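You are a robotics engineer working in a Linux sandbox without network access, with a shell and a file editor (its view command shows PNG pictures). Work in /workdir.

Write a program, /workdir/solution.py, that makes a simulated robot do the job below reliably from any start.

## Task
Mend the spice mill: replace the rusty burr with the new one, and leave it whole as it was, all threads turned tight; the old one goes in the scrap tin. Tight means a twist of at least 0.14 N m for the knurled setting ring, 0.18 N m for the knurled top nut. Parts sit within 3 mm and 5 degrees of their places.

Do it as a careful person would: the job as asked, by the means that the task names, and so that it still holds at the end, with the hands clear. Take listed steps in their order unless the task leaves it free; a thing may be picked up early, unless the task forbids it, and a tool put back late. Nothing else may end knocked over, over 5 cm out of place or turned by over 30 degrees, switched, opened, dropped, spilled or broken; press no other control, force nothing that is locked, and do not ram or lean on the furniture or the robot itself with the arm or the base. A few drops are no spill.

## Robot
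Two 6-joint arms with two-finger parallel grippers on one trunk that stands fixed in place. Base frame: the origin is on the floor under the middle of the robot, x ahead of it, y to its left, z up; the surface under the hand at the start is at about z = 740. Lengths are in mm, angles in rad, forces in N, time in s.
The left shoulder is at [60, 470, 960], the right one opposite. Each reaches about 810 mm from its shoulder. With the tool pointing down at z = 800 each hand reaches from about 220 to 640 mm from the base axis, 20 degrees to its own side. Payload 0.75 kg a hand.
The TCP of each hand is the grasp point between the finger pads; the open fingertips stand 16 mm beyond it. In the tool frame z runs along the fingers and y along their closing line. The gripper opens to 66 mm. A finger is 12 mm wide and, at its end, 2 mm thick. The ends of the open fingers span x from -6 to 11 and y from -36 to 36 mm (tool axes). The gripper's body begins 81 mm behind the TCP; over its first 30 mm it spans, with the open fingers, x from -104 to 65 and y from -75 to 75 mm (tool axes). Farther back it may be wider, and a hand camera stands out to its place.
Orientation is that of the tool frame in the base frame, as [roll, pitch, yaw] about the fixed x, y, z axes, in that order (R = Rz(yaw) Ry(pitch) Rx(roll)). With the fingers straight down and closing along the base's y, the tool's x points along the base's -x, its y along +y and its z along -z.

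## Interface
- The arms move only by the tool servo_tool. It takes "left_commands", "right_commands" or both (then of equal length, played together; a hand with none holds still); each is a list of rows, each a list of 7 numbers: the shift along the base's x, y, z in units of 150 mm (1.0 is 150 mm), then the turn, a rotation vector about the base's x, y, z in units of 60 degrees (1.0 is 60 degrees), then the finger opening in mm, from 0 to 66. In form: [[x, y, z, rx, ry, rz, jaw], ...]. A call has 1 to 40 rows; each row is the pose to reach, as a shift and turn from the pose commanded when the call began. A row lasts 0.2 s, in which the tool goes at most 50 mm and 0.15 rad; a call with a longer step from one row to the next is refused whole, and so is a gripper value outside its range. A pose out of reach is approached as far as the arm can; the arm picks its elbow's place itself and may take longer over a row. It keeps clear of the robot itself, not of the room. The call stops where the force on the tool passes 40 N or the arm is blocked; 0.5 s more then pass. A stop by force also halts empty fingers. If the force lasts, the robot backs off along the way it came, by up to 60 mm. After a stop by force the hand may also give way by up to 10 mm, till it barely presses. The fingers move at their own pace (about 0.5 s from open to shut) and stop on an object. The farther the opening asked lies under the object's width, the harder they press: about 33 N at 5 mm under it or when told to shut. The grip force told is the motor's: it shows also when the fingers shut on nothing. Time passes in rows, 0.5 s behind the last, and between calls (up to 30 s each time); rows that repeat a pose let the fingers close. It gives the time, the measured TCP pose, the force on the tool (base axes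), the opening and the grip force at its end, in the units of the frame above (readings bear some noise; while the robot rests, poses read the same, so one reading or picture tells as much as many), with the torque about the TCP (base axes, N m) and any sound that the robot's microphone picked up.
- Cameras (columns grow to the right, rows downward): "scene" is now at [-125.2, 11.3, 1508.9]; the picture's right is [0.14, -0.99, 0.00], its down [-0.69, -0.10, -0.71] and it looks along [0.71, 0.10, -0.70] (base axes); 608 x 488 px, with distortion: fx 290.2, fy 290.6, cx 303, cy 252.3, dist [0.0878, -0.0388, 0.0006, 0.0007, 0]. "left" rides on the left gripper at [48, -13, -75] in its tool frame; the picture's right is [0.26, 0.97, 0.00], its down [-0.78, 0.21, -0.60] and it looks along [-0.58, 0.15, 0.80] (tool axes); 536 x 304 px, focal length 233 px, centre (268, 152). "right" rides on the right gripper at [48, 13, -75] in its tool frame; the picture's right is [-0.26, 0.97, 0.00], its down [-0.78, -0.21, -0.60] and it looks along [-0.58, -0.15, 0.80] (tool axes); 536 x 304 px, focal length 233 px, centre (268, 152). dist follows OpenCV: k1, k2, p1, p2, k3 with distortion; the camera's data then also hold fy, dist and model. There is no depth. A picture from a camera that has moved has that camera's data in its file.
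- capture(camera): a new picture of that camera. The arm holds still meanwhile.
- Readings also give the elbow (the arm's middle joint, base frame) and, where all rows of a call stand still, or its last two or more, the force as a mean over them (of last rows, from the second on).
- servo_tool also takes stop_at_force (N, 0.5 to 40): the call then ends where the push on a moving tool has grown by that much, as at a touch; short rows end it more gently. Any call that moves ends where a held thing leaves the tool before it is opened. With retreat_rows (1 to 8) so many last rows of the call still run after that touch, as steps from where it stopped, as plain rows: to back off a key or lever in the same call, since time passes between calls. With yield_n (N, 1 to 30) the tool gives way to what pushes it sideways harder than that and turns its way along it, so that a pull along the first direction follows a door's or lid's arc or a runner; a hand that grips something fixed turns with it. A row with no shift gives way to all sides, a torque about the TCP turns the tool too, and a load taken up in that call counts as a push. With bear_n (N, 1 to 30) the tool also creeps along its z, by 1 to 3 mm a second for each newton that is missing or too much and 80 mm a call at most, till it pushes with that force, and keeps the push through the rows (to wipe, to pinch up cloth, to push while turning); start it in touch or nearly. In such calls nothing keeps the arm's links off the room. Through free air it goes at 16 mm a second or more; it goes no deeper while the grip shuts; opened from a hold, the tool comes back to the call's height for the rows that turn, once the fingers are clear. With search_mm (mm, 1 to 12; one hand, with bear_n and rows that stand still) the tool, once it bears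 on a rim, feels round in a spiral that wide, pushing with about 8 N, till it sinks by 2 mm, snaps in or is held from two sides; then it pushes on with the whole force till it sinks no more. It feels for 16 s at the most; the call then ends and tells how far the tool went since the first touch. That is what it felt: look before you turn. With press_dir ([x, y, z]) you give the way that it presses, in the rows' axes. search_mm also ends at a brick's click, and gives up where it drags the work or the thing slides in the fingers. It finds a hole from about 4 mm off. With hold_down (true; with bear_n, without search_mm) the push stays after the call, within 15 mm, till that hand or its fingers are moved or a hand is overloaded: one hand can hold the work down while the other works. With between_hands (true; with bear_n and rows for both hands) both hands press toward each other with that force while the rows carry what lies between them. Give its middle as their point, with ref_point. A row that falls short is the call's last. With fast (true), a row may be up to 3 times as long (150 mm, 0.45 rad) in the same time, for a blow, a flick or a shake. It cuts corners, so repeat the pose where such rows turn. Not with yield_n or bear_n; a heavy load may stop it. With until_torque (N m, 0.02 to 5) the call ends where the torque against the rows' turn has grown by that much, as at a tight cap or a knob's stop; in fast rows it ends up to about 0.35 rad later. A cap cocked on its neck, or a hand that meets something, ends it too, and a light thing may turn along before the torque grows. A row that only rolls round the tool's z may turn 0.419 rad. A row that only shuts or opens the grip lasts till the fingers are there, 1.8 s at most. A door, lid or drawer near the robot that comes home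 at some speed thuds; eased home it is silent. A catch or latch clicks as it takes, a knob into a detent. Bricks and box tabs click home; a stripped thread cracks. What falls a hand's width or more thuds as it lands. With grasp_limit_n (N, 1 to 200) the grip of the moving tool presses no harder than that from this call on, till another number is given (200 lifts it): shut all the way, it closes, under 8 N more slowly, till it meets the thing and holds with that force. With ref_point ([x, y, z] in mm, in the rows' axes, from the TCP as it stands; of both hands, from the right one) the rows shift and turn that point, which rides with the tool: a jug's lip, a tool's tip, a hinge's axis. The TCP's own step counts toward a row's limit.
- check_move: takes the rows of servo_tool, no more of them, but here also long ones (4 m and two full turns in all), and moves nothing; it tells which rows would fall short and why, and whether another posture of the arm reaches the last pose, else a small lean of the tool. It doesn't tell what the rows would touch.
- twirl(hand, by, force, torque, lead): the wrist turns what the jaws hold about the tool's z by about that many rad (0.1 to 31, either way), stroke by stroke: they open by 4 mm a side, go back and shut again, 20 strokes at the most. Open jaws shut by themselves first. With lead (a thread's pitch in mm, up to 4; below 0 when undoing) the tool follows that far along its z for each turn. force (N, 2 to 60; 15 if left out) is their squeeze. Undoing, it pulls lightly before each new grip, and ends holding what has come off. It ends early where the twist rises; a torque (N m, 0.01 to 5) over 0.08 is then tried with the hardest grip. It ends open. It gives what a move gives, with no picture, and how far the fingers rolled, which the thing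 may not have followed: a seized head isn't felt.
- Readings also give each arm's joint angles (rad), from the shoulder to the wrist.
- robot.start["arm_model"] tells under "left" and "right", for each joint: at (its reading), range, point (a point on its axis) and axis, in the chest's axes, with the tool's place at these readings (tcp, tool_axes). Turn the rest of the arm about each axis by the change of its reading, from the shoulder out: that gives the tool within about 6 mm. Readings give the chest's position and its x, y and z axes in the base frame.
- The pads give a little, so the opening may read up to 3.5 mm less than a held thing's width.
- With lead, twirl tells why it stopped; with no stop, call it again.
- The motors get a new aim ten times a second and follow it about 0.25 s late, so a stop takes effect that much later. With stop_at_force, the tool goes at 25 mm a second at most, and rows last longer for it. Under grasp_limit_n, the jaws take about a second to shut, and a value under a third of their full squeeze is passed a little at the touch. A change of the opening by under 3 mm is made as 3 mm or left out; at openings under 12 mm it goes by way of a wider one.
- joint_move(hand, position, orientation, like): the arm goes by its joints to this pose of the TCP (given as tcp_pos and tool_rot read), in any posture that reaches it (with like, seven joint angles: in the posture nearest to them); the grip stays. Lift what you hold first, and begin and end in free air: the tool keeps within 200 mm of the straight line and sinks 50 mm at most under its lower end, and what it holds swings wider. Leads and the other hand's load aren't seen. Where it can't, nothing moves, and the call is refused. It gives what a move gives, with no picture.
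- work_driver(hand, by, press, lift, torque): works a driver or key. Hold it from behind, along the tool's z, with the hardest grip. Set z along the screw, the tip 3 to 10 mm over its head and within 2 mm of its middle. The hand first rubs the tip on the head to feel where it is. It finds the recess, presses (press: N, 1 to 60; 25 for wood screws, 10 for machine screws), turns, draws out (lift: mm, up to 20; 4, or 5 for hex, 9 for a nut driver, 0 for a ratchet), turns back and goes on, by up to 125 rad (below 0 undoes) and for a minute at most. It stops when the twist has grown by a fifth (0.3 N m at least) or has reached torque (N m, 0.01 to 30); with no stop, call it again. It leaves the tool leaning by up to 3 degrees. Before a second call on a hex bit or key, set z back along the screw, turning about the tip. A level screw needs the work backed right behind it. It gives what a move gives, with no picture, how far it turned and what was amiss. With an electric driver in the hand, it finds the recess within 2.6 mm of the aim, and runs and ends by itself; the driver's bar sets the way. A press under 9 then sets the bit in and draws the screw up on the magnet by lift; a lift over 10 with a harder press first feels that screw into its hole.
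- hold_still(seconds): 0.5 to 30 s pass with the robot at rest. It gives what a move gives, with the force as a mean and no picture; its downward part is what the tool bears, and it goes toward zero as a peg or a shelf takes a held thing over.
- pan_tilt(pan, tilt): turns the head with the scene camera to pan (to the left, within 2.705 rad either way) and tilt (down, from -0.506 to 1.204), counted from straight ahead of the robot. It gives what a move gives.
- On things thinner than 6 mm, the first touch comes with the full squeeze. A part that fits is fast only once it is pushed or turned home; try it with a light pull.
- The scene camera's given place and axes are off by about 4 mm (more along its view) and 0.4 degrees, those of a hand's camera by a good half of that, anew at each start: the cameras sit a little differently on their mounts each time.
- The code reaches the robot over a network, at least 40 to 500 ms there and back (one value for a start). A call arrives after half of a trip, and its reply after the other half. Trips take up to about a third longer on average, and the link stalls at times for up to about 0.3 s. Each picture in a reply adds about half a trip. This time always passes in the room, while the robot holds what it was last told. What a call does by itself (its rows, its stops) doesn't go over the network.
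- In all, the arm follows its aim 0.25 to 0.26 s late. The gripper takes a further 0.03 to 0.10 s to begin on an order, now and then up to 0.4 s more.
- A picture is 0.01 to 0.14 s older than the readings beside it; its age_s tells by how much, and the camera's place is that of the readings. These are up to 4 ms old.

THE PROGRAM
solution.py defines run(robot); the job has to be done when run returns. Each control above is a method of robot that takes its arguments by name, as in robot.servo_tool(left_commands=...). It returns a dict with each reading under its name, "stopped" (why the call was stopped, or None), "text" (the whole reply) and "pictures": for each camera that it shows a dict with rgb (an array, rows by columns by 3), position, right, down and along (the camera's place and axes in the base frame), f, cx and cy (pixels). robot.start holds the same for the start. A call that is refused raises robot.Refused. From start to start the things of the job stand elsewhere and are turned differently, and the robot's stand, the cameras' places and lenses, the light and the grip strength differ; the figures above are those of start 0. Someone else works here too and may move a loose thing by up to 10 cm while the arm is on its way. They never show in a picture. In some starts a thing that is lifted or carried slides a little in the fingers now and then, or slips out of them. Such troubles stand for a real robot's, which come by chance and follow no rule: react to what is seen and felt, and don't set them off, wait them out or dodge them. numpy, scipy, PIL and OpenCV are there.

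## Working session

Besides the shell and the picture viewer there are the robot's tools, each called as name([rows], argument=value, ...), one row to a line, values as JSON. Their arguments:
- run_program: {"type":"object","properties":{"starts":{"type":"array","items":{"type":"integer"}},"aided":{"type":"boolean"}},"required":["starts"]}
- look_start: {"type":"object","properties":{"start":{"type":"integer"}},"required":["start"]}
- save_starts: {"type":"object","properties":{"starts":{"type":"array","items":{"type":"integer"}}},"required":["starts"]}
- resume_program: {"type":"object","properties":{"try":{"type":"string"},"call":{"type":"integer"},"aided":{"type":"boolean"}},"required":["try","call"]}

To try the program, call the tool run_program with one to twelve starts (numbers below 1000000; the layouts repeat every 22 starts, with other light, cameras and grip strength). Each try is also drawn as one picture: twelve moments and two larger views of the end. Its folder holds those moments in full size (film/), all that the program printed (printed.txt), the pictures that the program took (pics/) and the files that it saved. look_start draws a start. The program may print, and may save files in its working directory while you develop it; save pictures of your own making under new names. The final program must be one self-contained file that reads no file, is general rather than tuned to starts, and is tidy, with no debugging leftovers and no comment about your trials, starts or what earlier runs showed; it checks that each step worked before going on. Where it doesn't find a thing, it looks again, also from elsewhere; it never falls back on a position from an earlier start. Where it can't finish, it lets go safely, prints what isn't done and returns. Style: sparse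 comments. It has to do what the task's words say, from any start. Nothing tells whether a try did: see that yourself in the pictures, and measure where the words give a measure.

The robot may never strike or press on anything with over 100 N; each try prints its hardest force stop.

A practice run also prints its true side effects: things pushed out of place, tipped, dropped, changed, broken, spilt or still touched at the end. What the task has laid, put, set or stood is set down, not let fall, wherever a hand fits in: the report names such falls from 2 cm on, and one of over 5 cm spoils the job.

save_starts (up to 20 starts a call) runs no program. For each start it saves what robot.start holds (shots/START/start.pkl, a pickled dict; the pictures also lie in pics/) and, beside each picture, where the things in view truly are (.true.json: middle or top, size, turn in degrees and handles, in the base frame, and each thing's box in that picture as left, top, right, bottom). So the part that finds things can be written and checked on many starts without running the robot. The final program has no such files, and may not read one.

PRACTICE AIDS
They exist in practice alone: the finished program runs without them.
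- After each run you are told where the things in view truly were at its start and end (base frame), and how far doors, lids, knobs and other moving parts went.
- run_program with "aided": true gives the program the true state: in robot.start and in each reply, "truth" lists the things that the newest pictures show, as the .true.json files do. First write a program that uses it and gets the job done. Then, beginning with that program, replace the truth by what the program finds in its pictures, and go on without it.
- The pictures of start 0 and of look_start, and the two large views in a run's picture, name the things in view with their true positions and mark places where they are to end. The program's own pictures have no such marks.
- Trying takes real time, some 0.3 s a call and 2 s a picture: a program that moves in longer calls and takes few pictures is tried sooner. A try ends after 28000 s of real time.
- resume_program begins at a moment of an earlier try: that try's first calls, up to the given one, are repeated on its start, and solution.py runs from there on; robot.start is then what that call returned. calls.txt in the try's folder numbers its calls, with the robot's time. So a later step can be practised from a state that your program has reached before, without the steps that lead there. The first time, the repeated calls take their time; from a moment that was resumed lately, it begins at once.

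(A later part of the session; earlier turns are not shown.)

```bash
cd /workdir/src; cat bench.py
```

```text
from arm import *

FAR_LEAN = 0.4
PLINTH = 245  # the robot's own stand reaches about this far forward

# Views as lean, roll and the TCP's distance above the thing.
CLOSE_VIEWS = (0.1, -1.1, 55), (0.1, 1.1, 55)
ROUND_VIEWS = ((0.3, 0, 170), (0.25, 0, 70), (0.1, -1.4, 60), (0.1, -2.8, 60), (0.65, -1.0, 90), (0.65, 0.9, 90),
               (0.1, 2.4, 60), (0.1, 1.1, 55))

# Changes of lean and roll for another look, as where glare hides a thing.
SIDESTEPS = (0.2, 0.7), (0.35, -0.6), (0, 1.5)


def pick_best(findings, sure, least, thing):
    """The first finding whose score is sure, or else the best."""
    found = [(least,)]
    for finding in findings:
        found.append(finding)
        if finding[0] > sure:
            break
    best = max(found, key=lambda finding: finding[0])
    if len(best) == 1:
        raise Trouble(f'the {thing.name} is not to be seen')
    return best


class Bench:
    """What is where, and the looks that tell."""

    def __init__(self, robot):
        self.link = Link(robot)
        self.left, self.right = Arm(self.link, 'left'), Arm(self.link, 'right')
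        self.places, self.lettering = {}, None
        self.mounted = {part: upright(0, 0, part.seat) for part in (OLD_BURR, *ON_TOP)}

    # What is known

    @property
    def clamped(self):
        return NUT in self.mounted and self.mounted[NUT][2, 3] < NUT.seat + 0.1

    def looks(self, part):
        return DROOPING_CRANK if part is CRANK and not self.clamped else part.fitted or part.shape

    def model(self, thing, without=None):
        model = [(thing.shape, thing.at)]
        if thing is MILL:
            model += [(self.looks(part), T) for part, T in self.mounted.items() if part is not without]
        if thing is TRAY and not self.as_it_lies(NEW_BURR):
            model.append((NEW_BURR.shape, upright(0, 0, FLOOR)))
        return model

    def as_it_lies(self, part):
        return next((thing for thing in part.family if thing in self.places), None)

    def lies_in(self, T, box, margin=0):
        return box in self.places and np.all(abs(apply(inv(self.places[box]), T[:3, 3])[:2]) < box.inside - margin)

    def resting(self, thing, T):
        """The thing's pose under T, on the table or in the tray or the tin."""
        boxed = thing.width and (self.lies_in(T, TRAY) or self.lies_in(T, TIN))
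        return upright(T[0, 3], T[1, 3], TABLE + FLOOR * bool(boxed), yaw_of(T))

    def note(self, thing, T):
        self.places.pop(self.as_it_lies(thing), None)
        self.places[thing] = self.resting(thing, T)

    def around(self, thing=None):
        """The other things that stand on the table."""
        away = [thing, *self.mounted, *(arm.held for arm in self.link.arms)]
        return [other for other in self.places if not any(member in away for member in other.family)]

    def others(self, pic, thing, arm=None):
        """The rest of what is known to be near the camera's view, in its frame."""
        view = inv(pic.camera)
        others = [entry for other in self.around(thing) for entry in placed(self.model(other), view @ self.places[other])]
        if arm and arm.held not in (None, thing):
            others += placed(self.model(arm.held), inv(arm.lens) @ arm.grip)
        return others

    def cloud(self, thing):
        return corners_of(placed(self.model(thing), self.places[thing]))

    def has_room(self, tools, thing=None, margin=12):
        """Whether the hand keeps off the table and the things in each of the tool's poses; the fingers may meet this one."""
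        clouds = {other: self.cloud(other) for other in self.around()}
        points = np.vstack(list(clouds.values()))
        needs = np.vstack([np.tile((other is not thing, margin, margin), (len(X), 1)) for other, X in clouds.items()])
        corners = [corner for box in HAND[1:] for corner in product(*box.T)]
        for tool in tools:
            X = apply(inv(tool), points)[:, None]
            gaps = norm(np.maximum(np.maximum(HAND[:, 0] - X, X - HAND[:, 1]), 0), axis=2)
            x, _, z = apply(tool, corners).T
            if np.any(gaps < needs) or np.any(z < np.where(x < PLINTH, TABLE + 70, TABLE + 11)):
                return False
        return True

    # Getting about

    def rest(self, *arms):
        for arm in arms:
            goal = arm.stance(arm.points[0] * (1, 1, 0) + (280, 70, TABLE + 310))
            if norm(gap(arm.tool, arm.forward(goal))[:3]) > 30:
                arm.travel(goal)

    def nearest(self, place):
        return min(self.link.arms, key=lambda arm: arm.distance(place[:3, 3]) + 80 * (arm is self.right))

    def use(self, arm):
        self.rest(*(other for other in self.link.arms if other is not arm))
        return arm

    def approach(self, arm, goal, thing, jaw):
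        """Goes to a stance at the thing: just over its top if the way is short and free, else high up."""
        way = [arm.forward(q) for q in np.linspace(arm.q, goal, 12)]
        low = apart(way[0], way[-1]) < 130 and thing not in (MILL, *self.mounted) and self.has_room(way, thing)
        arm.travel(goal, TABLE + thing.height + 25 if low else TRANSIT, jaw)

    def view(self, arm, thing, place, lean, roll, distance):
        for far in distance + np.arange(0, 200, 20):
            goal = arm.stance(place[:3, 3] + (0, 0, thing.height), lean, roll, (12 - 0.48 * far, 0, far))
            if self.has_room([arm.forward(goal)], thing, 20):
                break
        self.approach(arm, goal, thing, None if arm.held else OPEN)
        return arm.look()

    # Finding things

    def hide_known(self, pic, thing):
        for other in self.around(thing):
            if other is not HANDOVER and not (thing.width and other in (TRAY, TIN)):
                pic.hide(apply(inv(pic.camera), self.cloud(other)))
        return pic

    def head_pictures(self):
        self.rest(self.left, self.right)
        for pan, tilt in (0.05, 0.85), (-0.25, 0.8), (0.35, 0.8):
            self.link.call('pan_tilt', pan=pan, tilt=tilt)
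            yield self.link.capture('scene')

    def candidates(self, thing):
        """Places where the head's camera may show the thing, with scores; it should have bare wood round it."""
        model, spread = self.model(thing), np.diag([8, 8, 0.1, 0.001, 0.001, 0.3]) ** 2
        for pic in self.head_pictures():
            points, room = bare_table(pic)
            self.hide_known(pic, thing)
            for _ in range(3):
                if fit := best_fit(pic, model, upright(540, 60, TABLE), spread, 400, thing.period / 2,
                                   self.others(pic, thing), (3, 2, 2)):
                    T = pic.camera @ fit.pose
                    ring = abs(norm(points - T[:3, 3], axis=1) - thing.radius - 15) < 10
                    yield fit.score * min(1, np.sum(room[ring] > 0) / (0.55 * ring.sum() + 1)), T
                    pic.hide(corners_of(placed(model, fit.pose)))

    def scene_search(self, thing):
        _, T = pick_best(self.candidates(thing), 0.65, 0.4, thing)
        if thing is MILL and self.lettering is not None:  # the bare body looks alike from all sides
            T = upright(*T[:3, 3], yaw_of(self.places[MILL]))
        self.note(thing, T)

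    def hints(self, thing):
        """Places where a lost part may be: where it was, and where the head's or a hand's camera shows its like."""
        last, patch = self.places[thing], thing.patch
        near, boxes = moved(last, dz=thing.family[0].height / 2)[:3, 3], {TRAY, TIN} & set(self.places)
        yield from (self.places[box] for box in boxes if self.lies_in(last, box))
        yield from patches(self.hide_known(next(self.head_pictures()), thing), *patch, near)
        yield last
        yield from (self.places[box] for box in boxes if apart(last, self.places[box]) < 250)
        for place in last, moved(self.places[MILL], 110):
            for roll in 0, 0.9, -0.9:
                pic = self.view(self.use(self.nearest(place)), thing, place, 0.2, roll, 240)
                yield from patches(self.hide_known(pic, thing), *patch, near)

    def recognise(self, part, place):
        """Looks closely at the place; gives the likeness of the part there, the way it lies and its pose."""
        arm, place = self.use(self.nearest(place)), self.resting(part, place)
        pics = [self.view(arm, part, place, 0.1, roll, 85) for roll in (-1.1, 1.1)]
        sights = [(self.hide_known(pic, part), self.others(pic, part)) for pic in pics]
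        found = [(*joint_scan(sights, self.model(member), place @ upright(0, 0, 0, yaw) @ pose((-member.middle, 0, 0))), member)
                 for member in part.family for yaw in np.arange(0, member.period + 0.01, 3.5 / part.radius)]
        return max(found, key=lambda entry: entry[0])[1:]

    def sightings(self, thing):
        visited = []
        for place in self.hints(thing):
            within_reach = place[0, 3] > 220 and self.nearest(place).distance(place[:3, 3]) < 740
            if within_reach and all(apart(place, other) > 20 for other in visited):
                visited.append(place)
                yield self.recognise(thing.family[0], place)

    def search(self, thing):
        """Finds a thing that is not where it was."""
        if not thing.width:
            return self.scene_search(thing)
        _, T, member = pick_best(self.sightings(thing), 0.42, 0.34, thing)
        self.note(member, T)

    # Measuring

    def sight(self, survey, thing, pic):
        T, spread = survey.expect(pic.q)
        radius, swing = 3 * np.sqrt(np.diag(spread)[[0, 5]]) + (2, 0)
        fit = best_fit(pic, self.model(thing), pic.camera @ T, 4 * spread, radius, min(swing, thing.period / 2),
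                       self.others(pic, thing, survey.arm))
        return bool(fit and fit.likeness > 0.4 and survey.add(pic.q, fit))

    def glance(self, arm, thing, pic, drift=3.0, swing=0.03):
        """Corrects the thing's place from one picture; tells whether it was seen."""
        survey = Survey(arm, self.places[thing], drift, swing)
        seen = self.sight(survey, thing, pic)
        self.note(thing, survey.place)
        return seen

    def locate(self, arm, thing, views, drift=6.0, swing=0.03):
        """Measures the thing's place from the views, searching for it if need be, and returns the pictures."""
        known = arm.errors, arm.doubt
        for sidestep in SIDESTEPS:
            survey, pics, missed = Survey(arm, self.places[thing], drift, swing), [], 0
            for lean, roll, distance in views:
                for view in (lean, roll), (lean + sidestep[0], roll - sidestep[1] * np.copysign(1, roll)):
                    pic = self.view(arm, thing, survey.place, *view, distance)
                    if self.sight(survey, thing, pic):
                        pics.append(pic)
                        break
                else:
                    missed += 1
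                    if missed > len(pics) / 2:
                        break
            else:
                self.note(thing, survey.place)
                for pic in pics:
                    pic.camera = arm.camera(pic.q, arm.errors)
                return pics
            arm.errors, arm.doubt, drift, swing = *known, 10, 0.3
            if sidestep != SIDESTEPS[-1]:
                self.search(thing)
            if thing not in self.places:
                break
        raise Trouble(f'the {thing.name} could not be measured')

    def on_spindle(self, pic, part, T):
        """The part's model, its pose T on the mill and the rest of the mill, in the camera's frame."""
        mill = inv(pic.camera) @ self.places[MILL]
        return [(part.fitted or part.shape, HERE)], mill @ T, placed(self.model(MILL, without=part), mill)

    def best_turn(self, part, pics, height, swing):
        """The part's pose on the spindle at this height, turned as the pictures show it."""
        poses = [upright(0, 0, height, yaw) for yaw in np.arange(-swing, swing + 0.01, 0.02)]
        return max(poses, key=lambda T: sum(evidence(pic, *self.on_spindle(pic, part, T)) for pic in pics))

    def measure(self, part, pics, T, spread):
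        """How like the part the pictures are near its pose T on the spindle, and at which height."""
        fits = [(0, T[2, 3])] * len(pics)
        for i, pic in enumerate(pics):
            model, start, others = self.on_spindle(pic, part, T)
            if fit := refine(pic, model, start, np.diag(spread) ** 2, others):
                fits[i] = fit.likeness, (T @ inv(start) @ fit.pose)[2, 3]
        return np.mean(fits, 0)

    def read_lettering(self):
        """Sees how the body is turned, by comparing the lettering round its waist with the first sight of it."""
        arm, mill = self.left, self.places[MILL]
        front = apply(mill, (0, -110, 140))
        arm.travel(arm.stance(front, 0.1, wrap(yaw_of(mill) + np.pi / 2 - arm.bearing(front))), jaw=OPEN)
        pic = arm.look()
        (body, *parts), T = self.model(MILL), inv(pic.camera) @ mill
        fit = refine(pic, [body], T, np.diag([3, 3, 2, 0.01, 0.01, 1e-4]) ** 2, placed(parts, T))
        if not fit:
            raise Trouble('the front of the mill is not to be seen')
        step, slack = 0.005, 140
        turn, z = np.meshgrid(np.arange(-1.6, 1.6, step), np.arange(35, 58))
        strip = pic.sample(pic.project(apply(fit.pose, np.dstack([37 * np.sin(turn), -37 * np.cos(turn), z]))))[..., 0]
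        strip = strip - cv2.blur(strip, (61, 1))
        if self.lettering is None:
            self.lettering = strip[3:-3, slack:-slack]
        _, match, _, (column, _) = cv2.minMaxLoc(cv2.matchTemplate(strip, self.lettering, cv2.TM_CCOEFF_NORMED))
        if match > 0.5:
            turn = upright(0, 0, 0, (column - slack) * step)
            self.places[MILL] = mill @ turn
            self.mounted = {part: inv(turn) @ T for part, T in self.mounted.items()}

    def inspect(self):
        """Measures where the mill is, and how its body, its hopper and its crank are turned."""
        pics = self.locate(self.use(self.left), MILL, CLOSE_VIEWS, drift=3)
        for part, swing in (HOPPER, 1.56), (CRANK, 0.48):
            if part in self.mounted and (part is HOPPER or self.clamped):
                self.mounted[part] = self.best_turn(part, pics, part.seat, swing)
        self.read_lettering()
        return pics

    def check_grip(self, arm, pic):
        """Sees how the held part sits in the fingers; tells whether that is nearly as it was gripped."""
        part, before, axes = arm.held, arm.grip, block_diag(arm.grip[:3, :3], arm.grip[:3, :3])
        sway = 0.1 if part is CRANK else 0.02
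        spread = axes.T @ np.diag([1, 0.3, 0.7, 0.01, sway, 0.1 * bool(part.period) + 0.001]) ** 2 @ axes
        shape = part.fitted if part.fitted and apart(arm.tool, self.places[MILL]) < 40 else part.shape
        starts = [moved(before, dx, 0, dz) for dx, dz in ((0, 0), (-3, 0), (3, 0), (0, 4), (0, 8))]
        starts += [turned(before, before[:3, :3] @ (0, -droop, 0), (0, 0, 10)) for droop in (0.25, 0.5) if part is CRANK]
        best = 0.3, before
        for start in starts:
            fit = refine(pic, [(shape, HERE)], inv(arm.lens) @ start, spread, self.others(pic, part, arm), (4, 3, 2))
            if fit:
                score = fit.likeness - 0.03 * norm(gap(before, arm.lens @ fit.pose) * (1, 1, 1, 5, 5, 0))
                best = max(best, (score, arm.lens @ fit.pose), key=lambda entry: entry[0])
        arm.grip = best[1]
        return norm(gap(before, arm.grip)[:3]) < 7 and norm(gap(before, arm.grip)[3:5]) < 0.2

    def free_spots(self, part, arms, yaw=0.0, room_wanted=65):
        """Places on the bare table that the arms reach, near the mill first; yaw counts from the first arm's bearing."""
        middles, room = bare_table(self.link.capture('scene'))
        yaws = yaw + arms[0].bearing(middles.T)
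        feet = middles - part.middle * np.c_[np.cos(yaws), np.sin(yaws), 0 * yaws]
        for other in self.around(part):
            room = np.minimum(room, norm(middles - apply(self.places[other], (other.middle, 0, 0)), axis=1) - other.radius)
        to_mill = norm(feet - self.places[MILL][:3, 3], axis=1)
        cost = to_mill + 3 * np.maximum(part.radius + room_wanted - room, 0) + 10 * np.maximum(part.berth - to_mill, 0)
        for arm in arms:
            farthest = 545 + 290 * (FAR_LEAN if arm is self.right else part.lean)
            cost += 10 * abs(arm.distance(feet) - np.clip(arm.distance(feet), 320, farthest))
        cost[(room < part.radius + 25) | (middles[:, 0] < 275 + part.radius)] = np.inf
        spots = []
        while cost.min() < 900 and len(spots) < 20:
            best = cost.argmin()
            spots.append(upright(*feet[best], yaws[best]))
            cost[norm(feet - feet[best], axis=1) < 30] = np.inf
        return spots
```

```bash
cd /workdir/src; head -c 29000 job.py
```

```text
from bench import *

STROKE, TIGHT, ATTEMPTS = 2.7, 0.27, 8
PINCH, BACK_OFF = np.array([4, 0, 11]), pose((0, 0, -55))


class Job(Bench):
    def __init__(self, robot):
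        super().__init__(robot)
        self.done, self.fallen, self.lost, self.tried, self.doubts = set(), set(), [], [], Counter()

    def steps(self):
        """Each step, as a method with its arguments, and what it is for."""
        return {(self.overview,): 'find the mill and the tin',
                (self.find_spare,): 'find the new burr',
                (self.measure_mill,): 'measure the mill',
                **{(self.take_off, part): f'take off the {part.name}' for part in (*ON_TOP[::-1], OLD_BURR)},
                (self.scrap,): 'put the rusty burr in the scrap tin',
                (self.fetch,): 'fetch the new burr',
                **{(self.put_on, part): f'fit the {part.name}' for part in (NEW_BURR, HOPPER)},
                (self.align_hopper,): 'set the hopper straight',
                **{(self.put_on, part): f'fit the {part.name}' for part in ON_TOP[1:]},
                (self.align_crank,): 'set the crank straight'}

    def overview(self):
        for arm in self.link.arms:
            arm.anchor()
        self.scene_search(MILL)
        self.scene_search(TIN)

    def find_spare(self):
        arm = self.right
        arm.forget()
        self.places.pop(self.as_it_lies(NEW_BURR), None)
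        self.scene_search(TRAY)
        self.locate(arm, TRAY, ROUND_VIEWS, swing=0.15)
        self.note(NEW_BURR, self.places[TRAY])
        self.locate(arm, NEW_BURR, CLOSE_VIEWS)
        self.touch(arm, self.places[NEW_BURR][:3, 3], OPEN)

    def measure_mill(self):
        arm = self.use(self.left)
        arm.forget()
        self.locate(arm, MILL, ROUND_VIEWS, swing=1.1)
        for spot in self.free_spots(OLD_BURR, self.link.arms)[:1]:
            self.places[HANDOVER] = spot
        self.touch(arm, self.on_mill(MILL.height)[:3, 3], 0)
        self.locate(arm, MILL, CLOSE_VIEWS, drift=3)
        self.read_lettering()

    def touch(self, arm, point, jaw):
        """Touches a surface of known height with the fingertips, to learn how far they are from the camera."""
        tip = np.array([4, 0, FINGERTIP])
        above = arm.stance(point + (0, 0, 14), 0, 0, tip)
        arm.travel(above, point[2] + 50, jaw)
        arm.settle(above, tip, across=1.5, along=4)
        if not arm.lower(arm.raised(above, -12), 18) or abs(apply(arm.tool, tip)[2] - point[2]) > 11:
            raise Trouble('the fingertips did not touch where they should')
        arm.learn_height(tip, point[2])
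        arm.go(arm.raised(above, 35), 80, OPEN)

    # Gripping and letting go

    def rolls_for(self, arm, part, *places):
        """The wrist's rolls for gripping a part at the first place and holding it at the others, best first."""
        if not part.period:
            return [STROKE * bool(part.pitch), 1.4, 0, -1.4, -STROKE]
        rolls = [[wrap(yaw_of(T) + flip - arm.bearing(T[:3, 3])) for T in places] for flip in (0, np.pi)]
        return [first for first, *_ in sorted(rolls, key=lambda some: np.abs(some).max())]

    def gripping(self, arm, part, place, roll, lean=None):
        pads = (1 if part.pitch else 2.5, 0, 10)
        return arm.stance(apply(place, (0, 0, part.grip - 10)), part.lean if lean is None else lean, roll, pads)

    def holding(self, arm, place, roll=None):
        """The stance that holds the part upright at the place, turned like it unless it is round or a roll is given."""
        mouth, held = (0, 0, arm.held.bore), arm.tool @ arm.grip
        if roll is None:
            turn = yaw_of(place) - arm.bearing(place[:3, 3]) - yaw_of(held) + arm.bearing(held[:3, 3])
            roll = wrap(arm.roll_of(arm.tool) + turn) if arm.held.period else arm.spin
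        return arm.stance(apply(place, mouth), arm.lean, roll, apply(arm.grip, mouth))

    def shut_on(self, arm, part, place, goal):
        """Grips the part, trying higher if the fingers meet something wider and lower if they miss it."""
        arm.go(goal, 30)
        for _ in range(3):
            arm.settle(goal, (0, 0, 10))
            if norm(gap(arm.tool, arm.forward(goal))[:3]) > 7:
                raise Trouble(f'the fingers did not get round the {part.name}')
            if part not in self.mounted and part.grip < FINGERTIP + 5:  # a low part is taken with the tips on the table
                touched = arm.lower(arm.raised(goal, -3), 11)
                floor = apply(arm.tool, (4, 0, FINGERTIP))[2] - place[2, 3]
                if not touched or floor > 7:
                    raise Trouble(f'the fingertips did not meet the table at the {part.name}')
                place = moved(place, dz=floor)
            arm.relax(jaw=0)
            excess = arm.reading('opening') - part.width
            if abs(excess) < 1.7:
                return arm.hold(part, place, arm.lean_of(goal))
            arm.relax(part.width + SLACK)
            goal = arm.raised(goal, 3 * np.sign(excess))
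        raise Trouble(f'the fingers missed the {part.name}')

    def handy(self, arm, part, lean):
        """The roll with which the arm can take the part as it stands, or None."""
        for roll in self.rolls_for(arm, part, self.places[part], self.places[MILL]) if part in self.places else ():
            with suppress(Trouble):
                goal = self.gripping(arm, part, self.places[part], roll, lean)
                if arm.lean_of(goal) < 2.5 * lean + 0.03 and self.has_room([arm.forward(goal)], part):
                    return roll

    def pick(self, arm, part, lean):
        for _ in range(5):
            if self.handy(arm, part, lean) is None:
                self.shift(self.as_it_lies(part), arm)
                continue
            roll = self.handy(arm, part, lean)
            self.locate(self.use(arm), part, ((0.1, roll, 200), (0.1, roll, 45)), drift=8, swing=0.08)
            roll = self.handy(arm, part, lean)
            if roll is not None:
                goal = self.gripping(arm, part, self.places[part], roll, lean)
                self.approach(arm, arm.raised(goal, 6), part, part.width + SLACK)
                self.shut_on(arm, part, self.places[part], goal)
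                return arm.rise()
        raise Trouble(f'the {part.name} lies badly')

    def set_down(self, arm, place):
        part = arm.held
        arm.travel(self.holding(arm, moved(place, dz=22)))
        self.check_grip(arm, arm.look())
        if not arm.lower(self.holding(arm, moved(place, dz=-2)), 16) or abs(self.height(arm) + TABLE - place[2, 3]) > 10:
            raise Trouble(f'the {part.name} did not come to rest where it should')
        self.note(part, arm.tool @ arm.grip)
        arm.let_go()
        self.locate(arm, part, ((arm.lean, arm.roll_of(arm.tool), 45),), drift=3, swing=0.05)

    def lay_aside(self, arm):
        part, T = arm.held, arm.tool @ arm.grip
        arms = [arm]
        if part in (OLD_BURR, NEW_BURR):
            self.places.pop(HANDOVER, None)
            arms = self.link.arms
        spots = self.free_spots(part, arms, yaw_of(T) - arm.bearing(T[:3, 3]))
        for margin, spot, roll in product((20, 13, 5), spots, [arm.spin] + [1.4, 0, -1.4, 0.7, -0.7] * (not part.period)):
            if self.has_room([arm.forward(self.holding(arm, spot, roll))], margin=margin):
                arm.spin = roll
                return self.set_down(arm, spot)
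        raise Trouble(f'there is no room for the {part.name}')

    # Parts that lie badly

    def can_pinch(self, arm, thing, tool):
        way = [tool] + [moved(tool @ BACK_OFF, dz=dz) for dz in (0, 50, 100, 150)]
        tips = apply(tool, [(4, side * (thing.width + SLACK) / 2, FINGERTIP) for side in (-1, 1)])
        return tips[:, 2].min() > TABLE and self.has_room(way, thing) and all(arm.reach(T) is not None for T in way[:2])

    def takes(self, arm, thing):
        """For each angle to the part's axis, the best pose of the tool for pinching its waist, after its cost."""
        x, y, z = thing.waist
        for angle in np.arange(-3.15, 3.1, 0.15):
            options = []
            for spin in np.arange(48) * np.pi / 24:
                grip = upright(x, 0, z, spin) @ pose((0, y, 0), rot((0, angle, 0)) @ DOWN) @ pose(-PINCH)
                tool = self.places[thing] @ thing.at @ grip
                repeats = sum(norm(gap(tool, tried) * (1, 1, 1, 60, 60, 60)) < 20 for tried in self.tried)
                across = 0.5 * abs(np.sin(spin)) * bool(thing.period and not thing.tipped)
                if tool[2, 2] < -0.55:
                    options.append((np.arccos(-tool[2, 2]) + 3 * abs(tool[2, 1]) + across + 2 * repeats, tool))
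            yield from islice((option for option in by_cost(options) if self.can_pinch(arm, thing, option[1])), 1)

    def plans(self, arm, thing, taker):
        """Ways to take the part and put it down in the open, tipped toward upright if it can be, best first."""
        part, lie, plans = thing.family[0], self.places[thing] @ thing.at, []
        takes = list(self.takes(arm, thing))
        self.link.call('pan_tilt', pan=0.05, tilt=0.85)
        spots = self.free_spots(replace(part, middle=0), [arm, taker], room_wanted=120)[:5]
        for (cost, take), yaw, pitch in product(takes, np.arange(8) * np.pi / 4, np.linspace(-0.9, 0.9, 13)):
            put = pose(R=rot((0, 0, yaw)) @ rot((0, pitch, 0)) @ DOWN)
            T = put @ inv(take) @ lie
            X = apply(T, part.shape.corners)
            foot = np.r_[(X.min(0) + X.max(0))[:2] / 2, X[:, 2].min()]
            for member, (rank, spot) in product(part.family, enumerate(spots)):
                miss = abs(tilt_of(T) - member.tipped)
                if miss < (0.15 if member.tipped else 0.5):
                    plans.append((cost + abs(pitch) + 5 * member.tipped + 4 * miss + rank / 20, take,
                                  moved(put, *spot[:3, 3] - foot)))
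        return ((take, put) for _, take, put in by_cost(plans) if self.can_pinch(arm, thing, put))

    def shift(self, thing, taker):
        """Moves a part to where the taker can get at it, and turns it toward upright."""
        place = self.places[thing]
        self.rest(*self.link.arms)
        for arm in sorted(self.link.arms, key=lambda arm: arm.distance(place[:3, 3]) + 120 * (arm is not taker)):
            if plan := next(self.plans(arm, thing, taker), None):
                self.carry(arm, thing, *plan)
                return self.search(thing)
        self.search(thing)
        raise Trouble(f'the hand cannot get at the {thing.name}')

    def carry(self, arm, thing, take, put):
        self.tried.append(take)
        back = inv(self.places[thing])
        arm.travel(arm.reach(take @ BACK_OFF), jaw=thing.width + SLACK + 4)
        self.glance(arm, thing, arm.look(), drift=5, swing=0.06)
        take = self.places[thing] @ back @ take
        goal = arm.inverse(take, arm.q)
        if not arm.meets(arm.inverse(take @ pose((0, 0, -8)), arm.q), 40):
            arm.go(goal, 30)
            arm.settle(goal, PINCH)
            arm.relax(jaw=0)
            if arm.reading('opening') > (1 if thing.waist[1] else thing.width - 6):
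                arm.hold(thing, self.places[thing], None)
            else:
                arm.relax(thing.width + SLACK)
        arm.go(arm.inverse(take @ BACK_OFF, arm.q), 80)
        if arm.held:
            goal = arm.raised(arm.reach(put), 14)
            arm.travel(goal)
            arm.lower(goal, 35)
            self.note(thing, arm.tool @ arm.grip)
            arm.let_go()
            arm.go(arm.inverse(arm.tool @ BACK_OFF, arm.q), 80)

    # Taking the mill apart

    def on_mill(self, height):
        return moved(self.places[MILL], dz=height)

    def height(self, arm):
        return (arm.tool @ arm.grip)[2, 3] - TABLE

    def place_of(self, part):
        return self.places[MILL] @ self.mounted[part]

    def close_in(self, part, roll):
        """From just above the part, sees whether the mill has slid, and grips."""
        arm = self.left
        self.glance(arm, MILL, arm.look())
        self.shut_on(arm, part, self.place_of(part), self.gripping(arm, part, self.place_of(part), roll))

    def grasp_on_mill(self, part, roll=None):
        arm = self.left
        roll = self.rolls_for(arm, part, self.place_of(part))[0] if roll is None else roll
        arm.travel(arm.raised(self.gripping(arm, part, self.place_of(part), roll), 12), jaw=part.width + SLACK)
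        self.close_in(part, roll)

    def regrip(self, part, roll):
        arm = self.left
        arm.let_go()
        arm.go(arm.raised(arm.q, 12), 60)
        arm.roll(roll)
        self.close_in(part, roll)

    def wound(self, part, angle):
        """Records that the part was turned on its thread by this angle; tells whether it is at the top."""
        top = part.seat + part.thread
        height = np.clip(self.mounted[part][2, 3] + part.pitch * angle / 2 / np.pi, part.seat, top)
        self.mounted[part] = upright(0, 0, height)
        return height == top

    def comes_loose(self):
        """Pulls lightly at the held part, and lets up if it stays."""
        arm = self.left
        z = arm.tool[2, 3]
        for pull in 7, 11, 15, 19:
            arm.go(arm.raised(arm.q, z + pull - arm.tool[2, 3]), 20)
            if arm.tool[2, 3] > z + 4:
                return True
            if arm.reading('ft_force')[2] < -9:
                break
        arm.relax()
        return False

    def unscrew(self, part):
        self.grasp_on_mill(part, -STROKE)
        for _ in range(16):
            self.left.roll(STROKE)
            if self.wound(part, 2 * STROKE) and self.comes_loose():
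                return
            self.regrip(part, -STROKE)
        raise Trouble(f'the {part.name} does not come loose')

    def lift_off(self):
        arm = self.left
        arm.go(self.holding(arm, self.on_mill(TIP - arm.held.bore + 10), arm.spin), 70)
        del self.mounted[arm.held]
        arm.rise()

    def take_off(self, lowest):
        """Takes the part off the mill, after whatever is above it."""
        for part in [part for part in reversed(self.mounted) if part.seat >= lowest.seat]:
            self.done.discard((self.put_on, part))
            self.inspect()
            if part.pitch:
                self.unscrew(part)
            else:
                self.grasp_on_mill(part)
            self.lift_off()
            self.lay_aside(self.left)

    # The burrs

    def is_scrapped(self):
        return self.lies_in(self.places[self.as_it_lies(OLD_BURR)], TIN, 10)

    def scrap(self):
        arm = self.right
        self.scene_search(TIN)
        self.locate(arm, TIN, ((FAR_LEAN, 0, 190), (FAR_LEAN, 0, 90)), drift=10, swing=0.15)
        if OLD_BURR in self.fallen or not self.is_scrapped():
            self.fallen.discard(OLD_BURR)
            self.pick(arm, OLD_BURR, arm.lean_of(self.gripping(arm, OLD_BURR, self.places[TIN], 0, FAR_LEAN)))
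            self.set_down(arm, moved(self.places[TIN], dz=FLOOR))
            self.locate(arm, TIN, ((FAR_LEAN, 0, 90),), drift=4, swing=0.05)
        if not self.is_scrapped():
            raise Trouble('the rusty burr is not in the tin')

    def fetch(self):
        if self.handy(self.left, NEW_BURR, NEW_BURR.lean) is None or self.lies_in(self.places[NEW_BURR], TRAY):
            self.locate(self.use(self.right), TRAY, ((0.25, 0, 170),), drift=6, swing=0.05)
            self.pick(self.right, NEW_BURR, FAR_LEAN)
            self.lay_aside(self.right)
        self.inspect()

    # Putting the mill together

    def over_spindle(self, height):
        return self.holding(self.left, self.on_mill(height), STROKE if self.left.held.pitch else None)

    def line_up(self, part):
        """Brings the held part's bore just over the spindle's tip."""
        arm, entry = self.left, TIP - part.bore
        arm.travel(self.over_spindle(entry + 30))
        pic = arm.look()
        if not self.check_grip(arm, pic):
            raise Trouble(f'the {part.name} has slid in the fingers')
        if not self.glance(arm, MILL, pic, drift=2, swing=0.004):
            self.locate(arm, MILL, CLOSE_VIEWS, drift=3)
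            arm.travel(self.over_spindle(entry + 30))
        arm.go(self.over_spindle(entry + 6), 60)
        arm.settle(self.over_spindle(entry + 6), apply(arm.grip, (0, 0, part.bore)), across=0.8, along=2.5)

    def feel(self):
        """Lets the arm feel for the hole; tells whether the part sank."""
        arm, before = self.left, self.height(self.left)
        arm.send([arm.aim] * 3, bear_n=6, search_mm=4, press_dir=[0, 0, -1])
        return self.height(arm) < before - 1.5

    def slide_down(self, part):
        """Lowers the part past the spindle's steps, till it is pressed lightly on its seat or its thread."""
        arm, rest = self.left, part.seat + part.thread
        self.mounted[part] = upright(0, 0, rest)
        past = [step - part.bore - 7 for step in (TIP, SHOULDER, FLATS) if step - part.bore - 7 > rest]
        for height in past + [rest - 3, rest - 6, rest - 9, rest - 9]:
            if height < self.height(arm) and arm.meets(self.over_spindle(height), 20 if height > 100 else 40):
                if self.height(arm) < rest + 2:
                    return
                if not self.feel():
                    break
        if abs(self.height(arm) - rest) > 4.5:
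            raise Trouble(f'the {part.name} does not go down the spindle')
        arm.lower(arm.raised(arm.q, -4), 8)

    def catch_thread(self, part):
        arm = self.left
        for _ in range(2):
            arm.roll(-STROKE, 0.3)
            if not self.comes_loose():
                return self.wound(part, -2 * STROKE)
            arm.roll(STROKE)
            arm.lower(self.over_spindle(part.seat + part.thread), 8)
            self.feel()
            arm.lower(arm.raised(arm.q, -4), 8)
        raise Trouble(f'the {part.name} does not catch its thread')

    def tighten(self, part, friction):
        """Turns on in small steps till the twist is well over what is asked, but not so far that the mill spins."""
        arm, twists = self.left, np.zeros(1)
        while len(twists) < 12 and twists[-2:].mean() < TIGHT and sum(twists > 0.11) < 5:
            arm.roll(arm.aim[5] - 0.11)
            twists = np.r_[twists, arm.reading('torque')[2] - friction]
        return np.sort(twists)[-2:].mean() > part.torque + 0.03

    def screw_down(self, part):
        arm, free, stopped, tight = self.left, [], False, False
        for _ in range(24):
            if arm.q[5] < -1.5:
                self.regrip(part, STROKE)
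            before = arm.q[5]
            if stopped:
                stopped, tight = False, self.tighten(part, np.clip(np.mean(free or [0.07]), 0.04, 0.1))
            elif arm.roll(-STROKE, 0.3, until_torque=0.1):
                free.append(float(arm.reading('torque')[2]))
            else:
                stopped = True
            self.wound(part, arm.q[5] - before)
            if tight and self.mounted[part][2, 3] > part.seat + 2.5:
                raise Trouble(f'the {part.name} jams on its thread')
            if tight:
                self.mounted[part] = upright(0, 0, part.seat)
                return
        raise Trouble(f'the {part.name} does not get tight')

    def redo(self, step, fault):
        """Has a step done again, though not over and over."""
        self.doubts[step] += 1
        if self.doubts[step] < 4:
            self.done.discard(step)
            raise Trouble(fault)
        print(f'Left as it is: {fault}.')

    def put_on(self, part):
        arm = self.left
        self.take_off(part)
        self.pick(arm, part, part.lean)
        self.line_up(part)
        self.slide_down(part)
        if part.pitch:
            self.catch_thread(part)
            self.screw_down(part)
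        arm.let_go()
        pics = self.inspect()
        if part in (HOPPER, RING, NUT):
            likeness, _ = self.measure(part, pics, self.mounted[part], (0.5, 0.5, 1.5, 0.02, 0.02, 0.05))
            if likeness < 0.3:
                self.redo((self.put_on, part), f'the {part.name} does not seem to be seated')
        if part is RING and abs(yaw_of(self.mounted[HOPPER])) > 0.07:
            self.redo((self.align_hopper,), 'the hopper seems to be turned')

    def align_hopper(self):
        arm = self.left
        self.take_off(RING)
        for _ in range(4):
            self.inspect()
            if abs(yaw_of(self.mounted[HOPPER])) < 0.04:
                return
            self.grasp_on_mill(HOPPER)
            arm.go(arm.q - np.r_[[0] * 5, yaw_of(inv(self.places[MILL]) @ arm.tool @ arm.grip)])
            arm.let_go()

    def align_crank(self):
        """The nut drags the crank round by its play: eases the nut, sets the crank right and tightens the nut again."""
        arm, aim = self.left, 0.0
        for tries_left in 2, 1, 0:
            self.inspect()
            turn = yaw_of(self.mounted[CRANK])
            if self.clamped and abs(turn) < 0.06:
                return
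            if not tries_left:
                return self.redo((self.align_crank,), 'the crank seems to be askew')
            aim = np.clip(aim - 0.3 * turn, -0.07, 0.07)
            self.grasp_on_mill(NUT, -STROKE)
            self.wound(NUT, 1.4)
            arm.roll(1.4 - STROKE)
            arm.let_go()
            knob = self.on_mill(CRANK.seat) @ upright(0, 0, 0, aim) @ pose((-80, 0, 24))
            goal = arm.stance(knob[:3, 3], 0, self.rolls_for(arm, CRANK, knob)[0], (2.5, 0, 10))
            arm.travel(goal, jaw=56)
            arm.settle(goal, (0, 0, 10))
            arm.relax(jaw=0)
            arm.relax(jaw=56)
            self.grasp_on_mill(NUT, STROKE)
            self.screw_down(NUT)
            arm.let_go()

    # When a step fails

    def find(self, arm, part):
        """Looks for a part that fell: on the spindle if it fell near it, else on the table."""
        thing = self.as_it_lies(part)
        if arm is self.left and apart(self.places[thing], self.places[MILL]) < 60:
            pics = [self.view(arm, MILL, self.places[MILL], *view) for view in CLOSE_VIEWS]
            heights = [h for h in (FLATS - part.bore, SHOULDER - part.bore) if h > part.seat + part.thread]
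            poses = [self.best_turn(part, pics, h, part.period / 2) for h in heights + [part.seat + part.thread]]
            likeness, height, yaw = max((*self.measure(part, pics, T, (0.5, 0.5, 4, 0.05, 0.05, 0.1)), yaw_of(T)) for T in poses)
            if likeness > 0.4:
                self.mounted[part] = upright(0, 0, height, yaw)
                return
        self.search(thing)

    def free_hand(self, arm):
        """Sets down what the hand holds, or leaves it on the mill, and goes up."""
        part = arm.held
        if part and (arm.has_dropped() or arm.lean is None):
            if not arm.has_dropped():
                arm.lower(arm.q, 250)
            self.mounted.pop(part, None)
            self.note(part, arm.tool @ arm.grip)
            self.lost.append((arm, part.family[0]))
            self.fallen.add(part.family[0])
        elif part and (part not in self.mounted or self.comes_loose()):
            if part in self.mounted:
                self.lift_off()
            self.lay_aside(arm)
        arm.let_go()
        arm.rise()

    def recover(self):
        for arm in self.link.arms:
            self.free_hand(arm)
        while self.lost:
            self.find(*self.lost[-1])
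            self.lost.pop()

    def attempt(self, step, name, after_failure):
        try:
            if after_failure:
                self.recover()
            step[0](*step[1:])
        except Exception as trouble:
            print(f'Trying to {name}: {trouble}.')
            return False
        self.done.add(step)
        return True

    def withdraw(self):
        for arm in self.link.arms:
            with suppress(Exception):
                self.free_hand(arm)
            with suppress(Exception):
                if arm.held and not arm.has_dropped():
                    arm.lower(arm.q, 250)
                arm.let_go()
                self.rest(arm)

    def work(self):
        steps, failures, worked = self.steps(), Counter(), True
        while (left := [step for step in steps if step not in self.done]) and failures[left[0]] < ATTEMPTS:
            worked = self.attempt(left[0], steps[left[0]], not worked)
            failures[left[0]] += not worked
        self.withdraw()
        print('Not done: ' + '; '.join(steps[step] for step in left) + '.' if left else 'The mill is mended.')


def run(robot):
    Job(robot).work()
```

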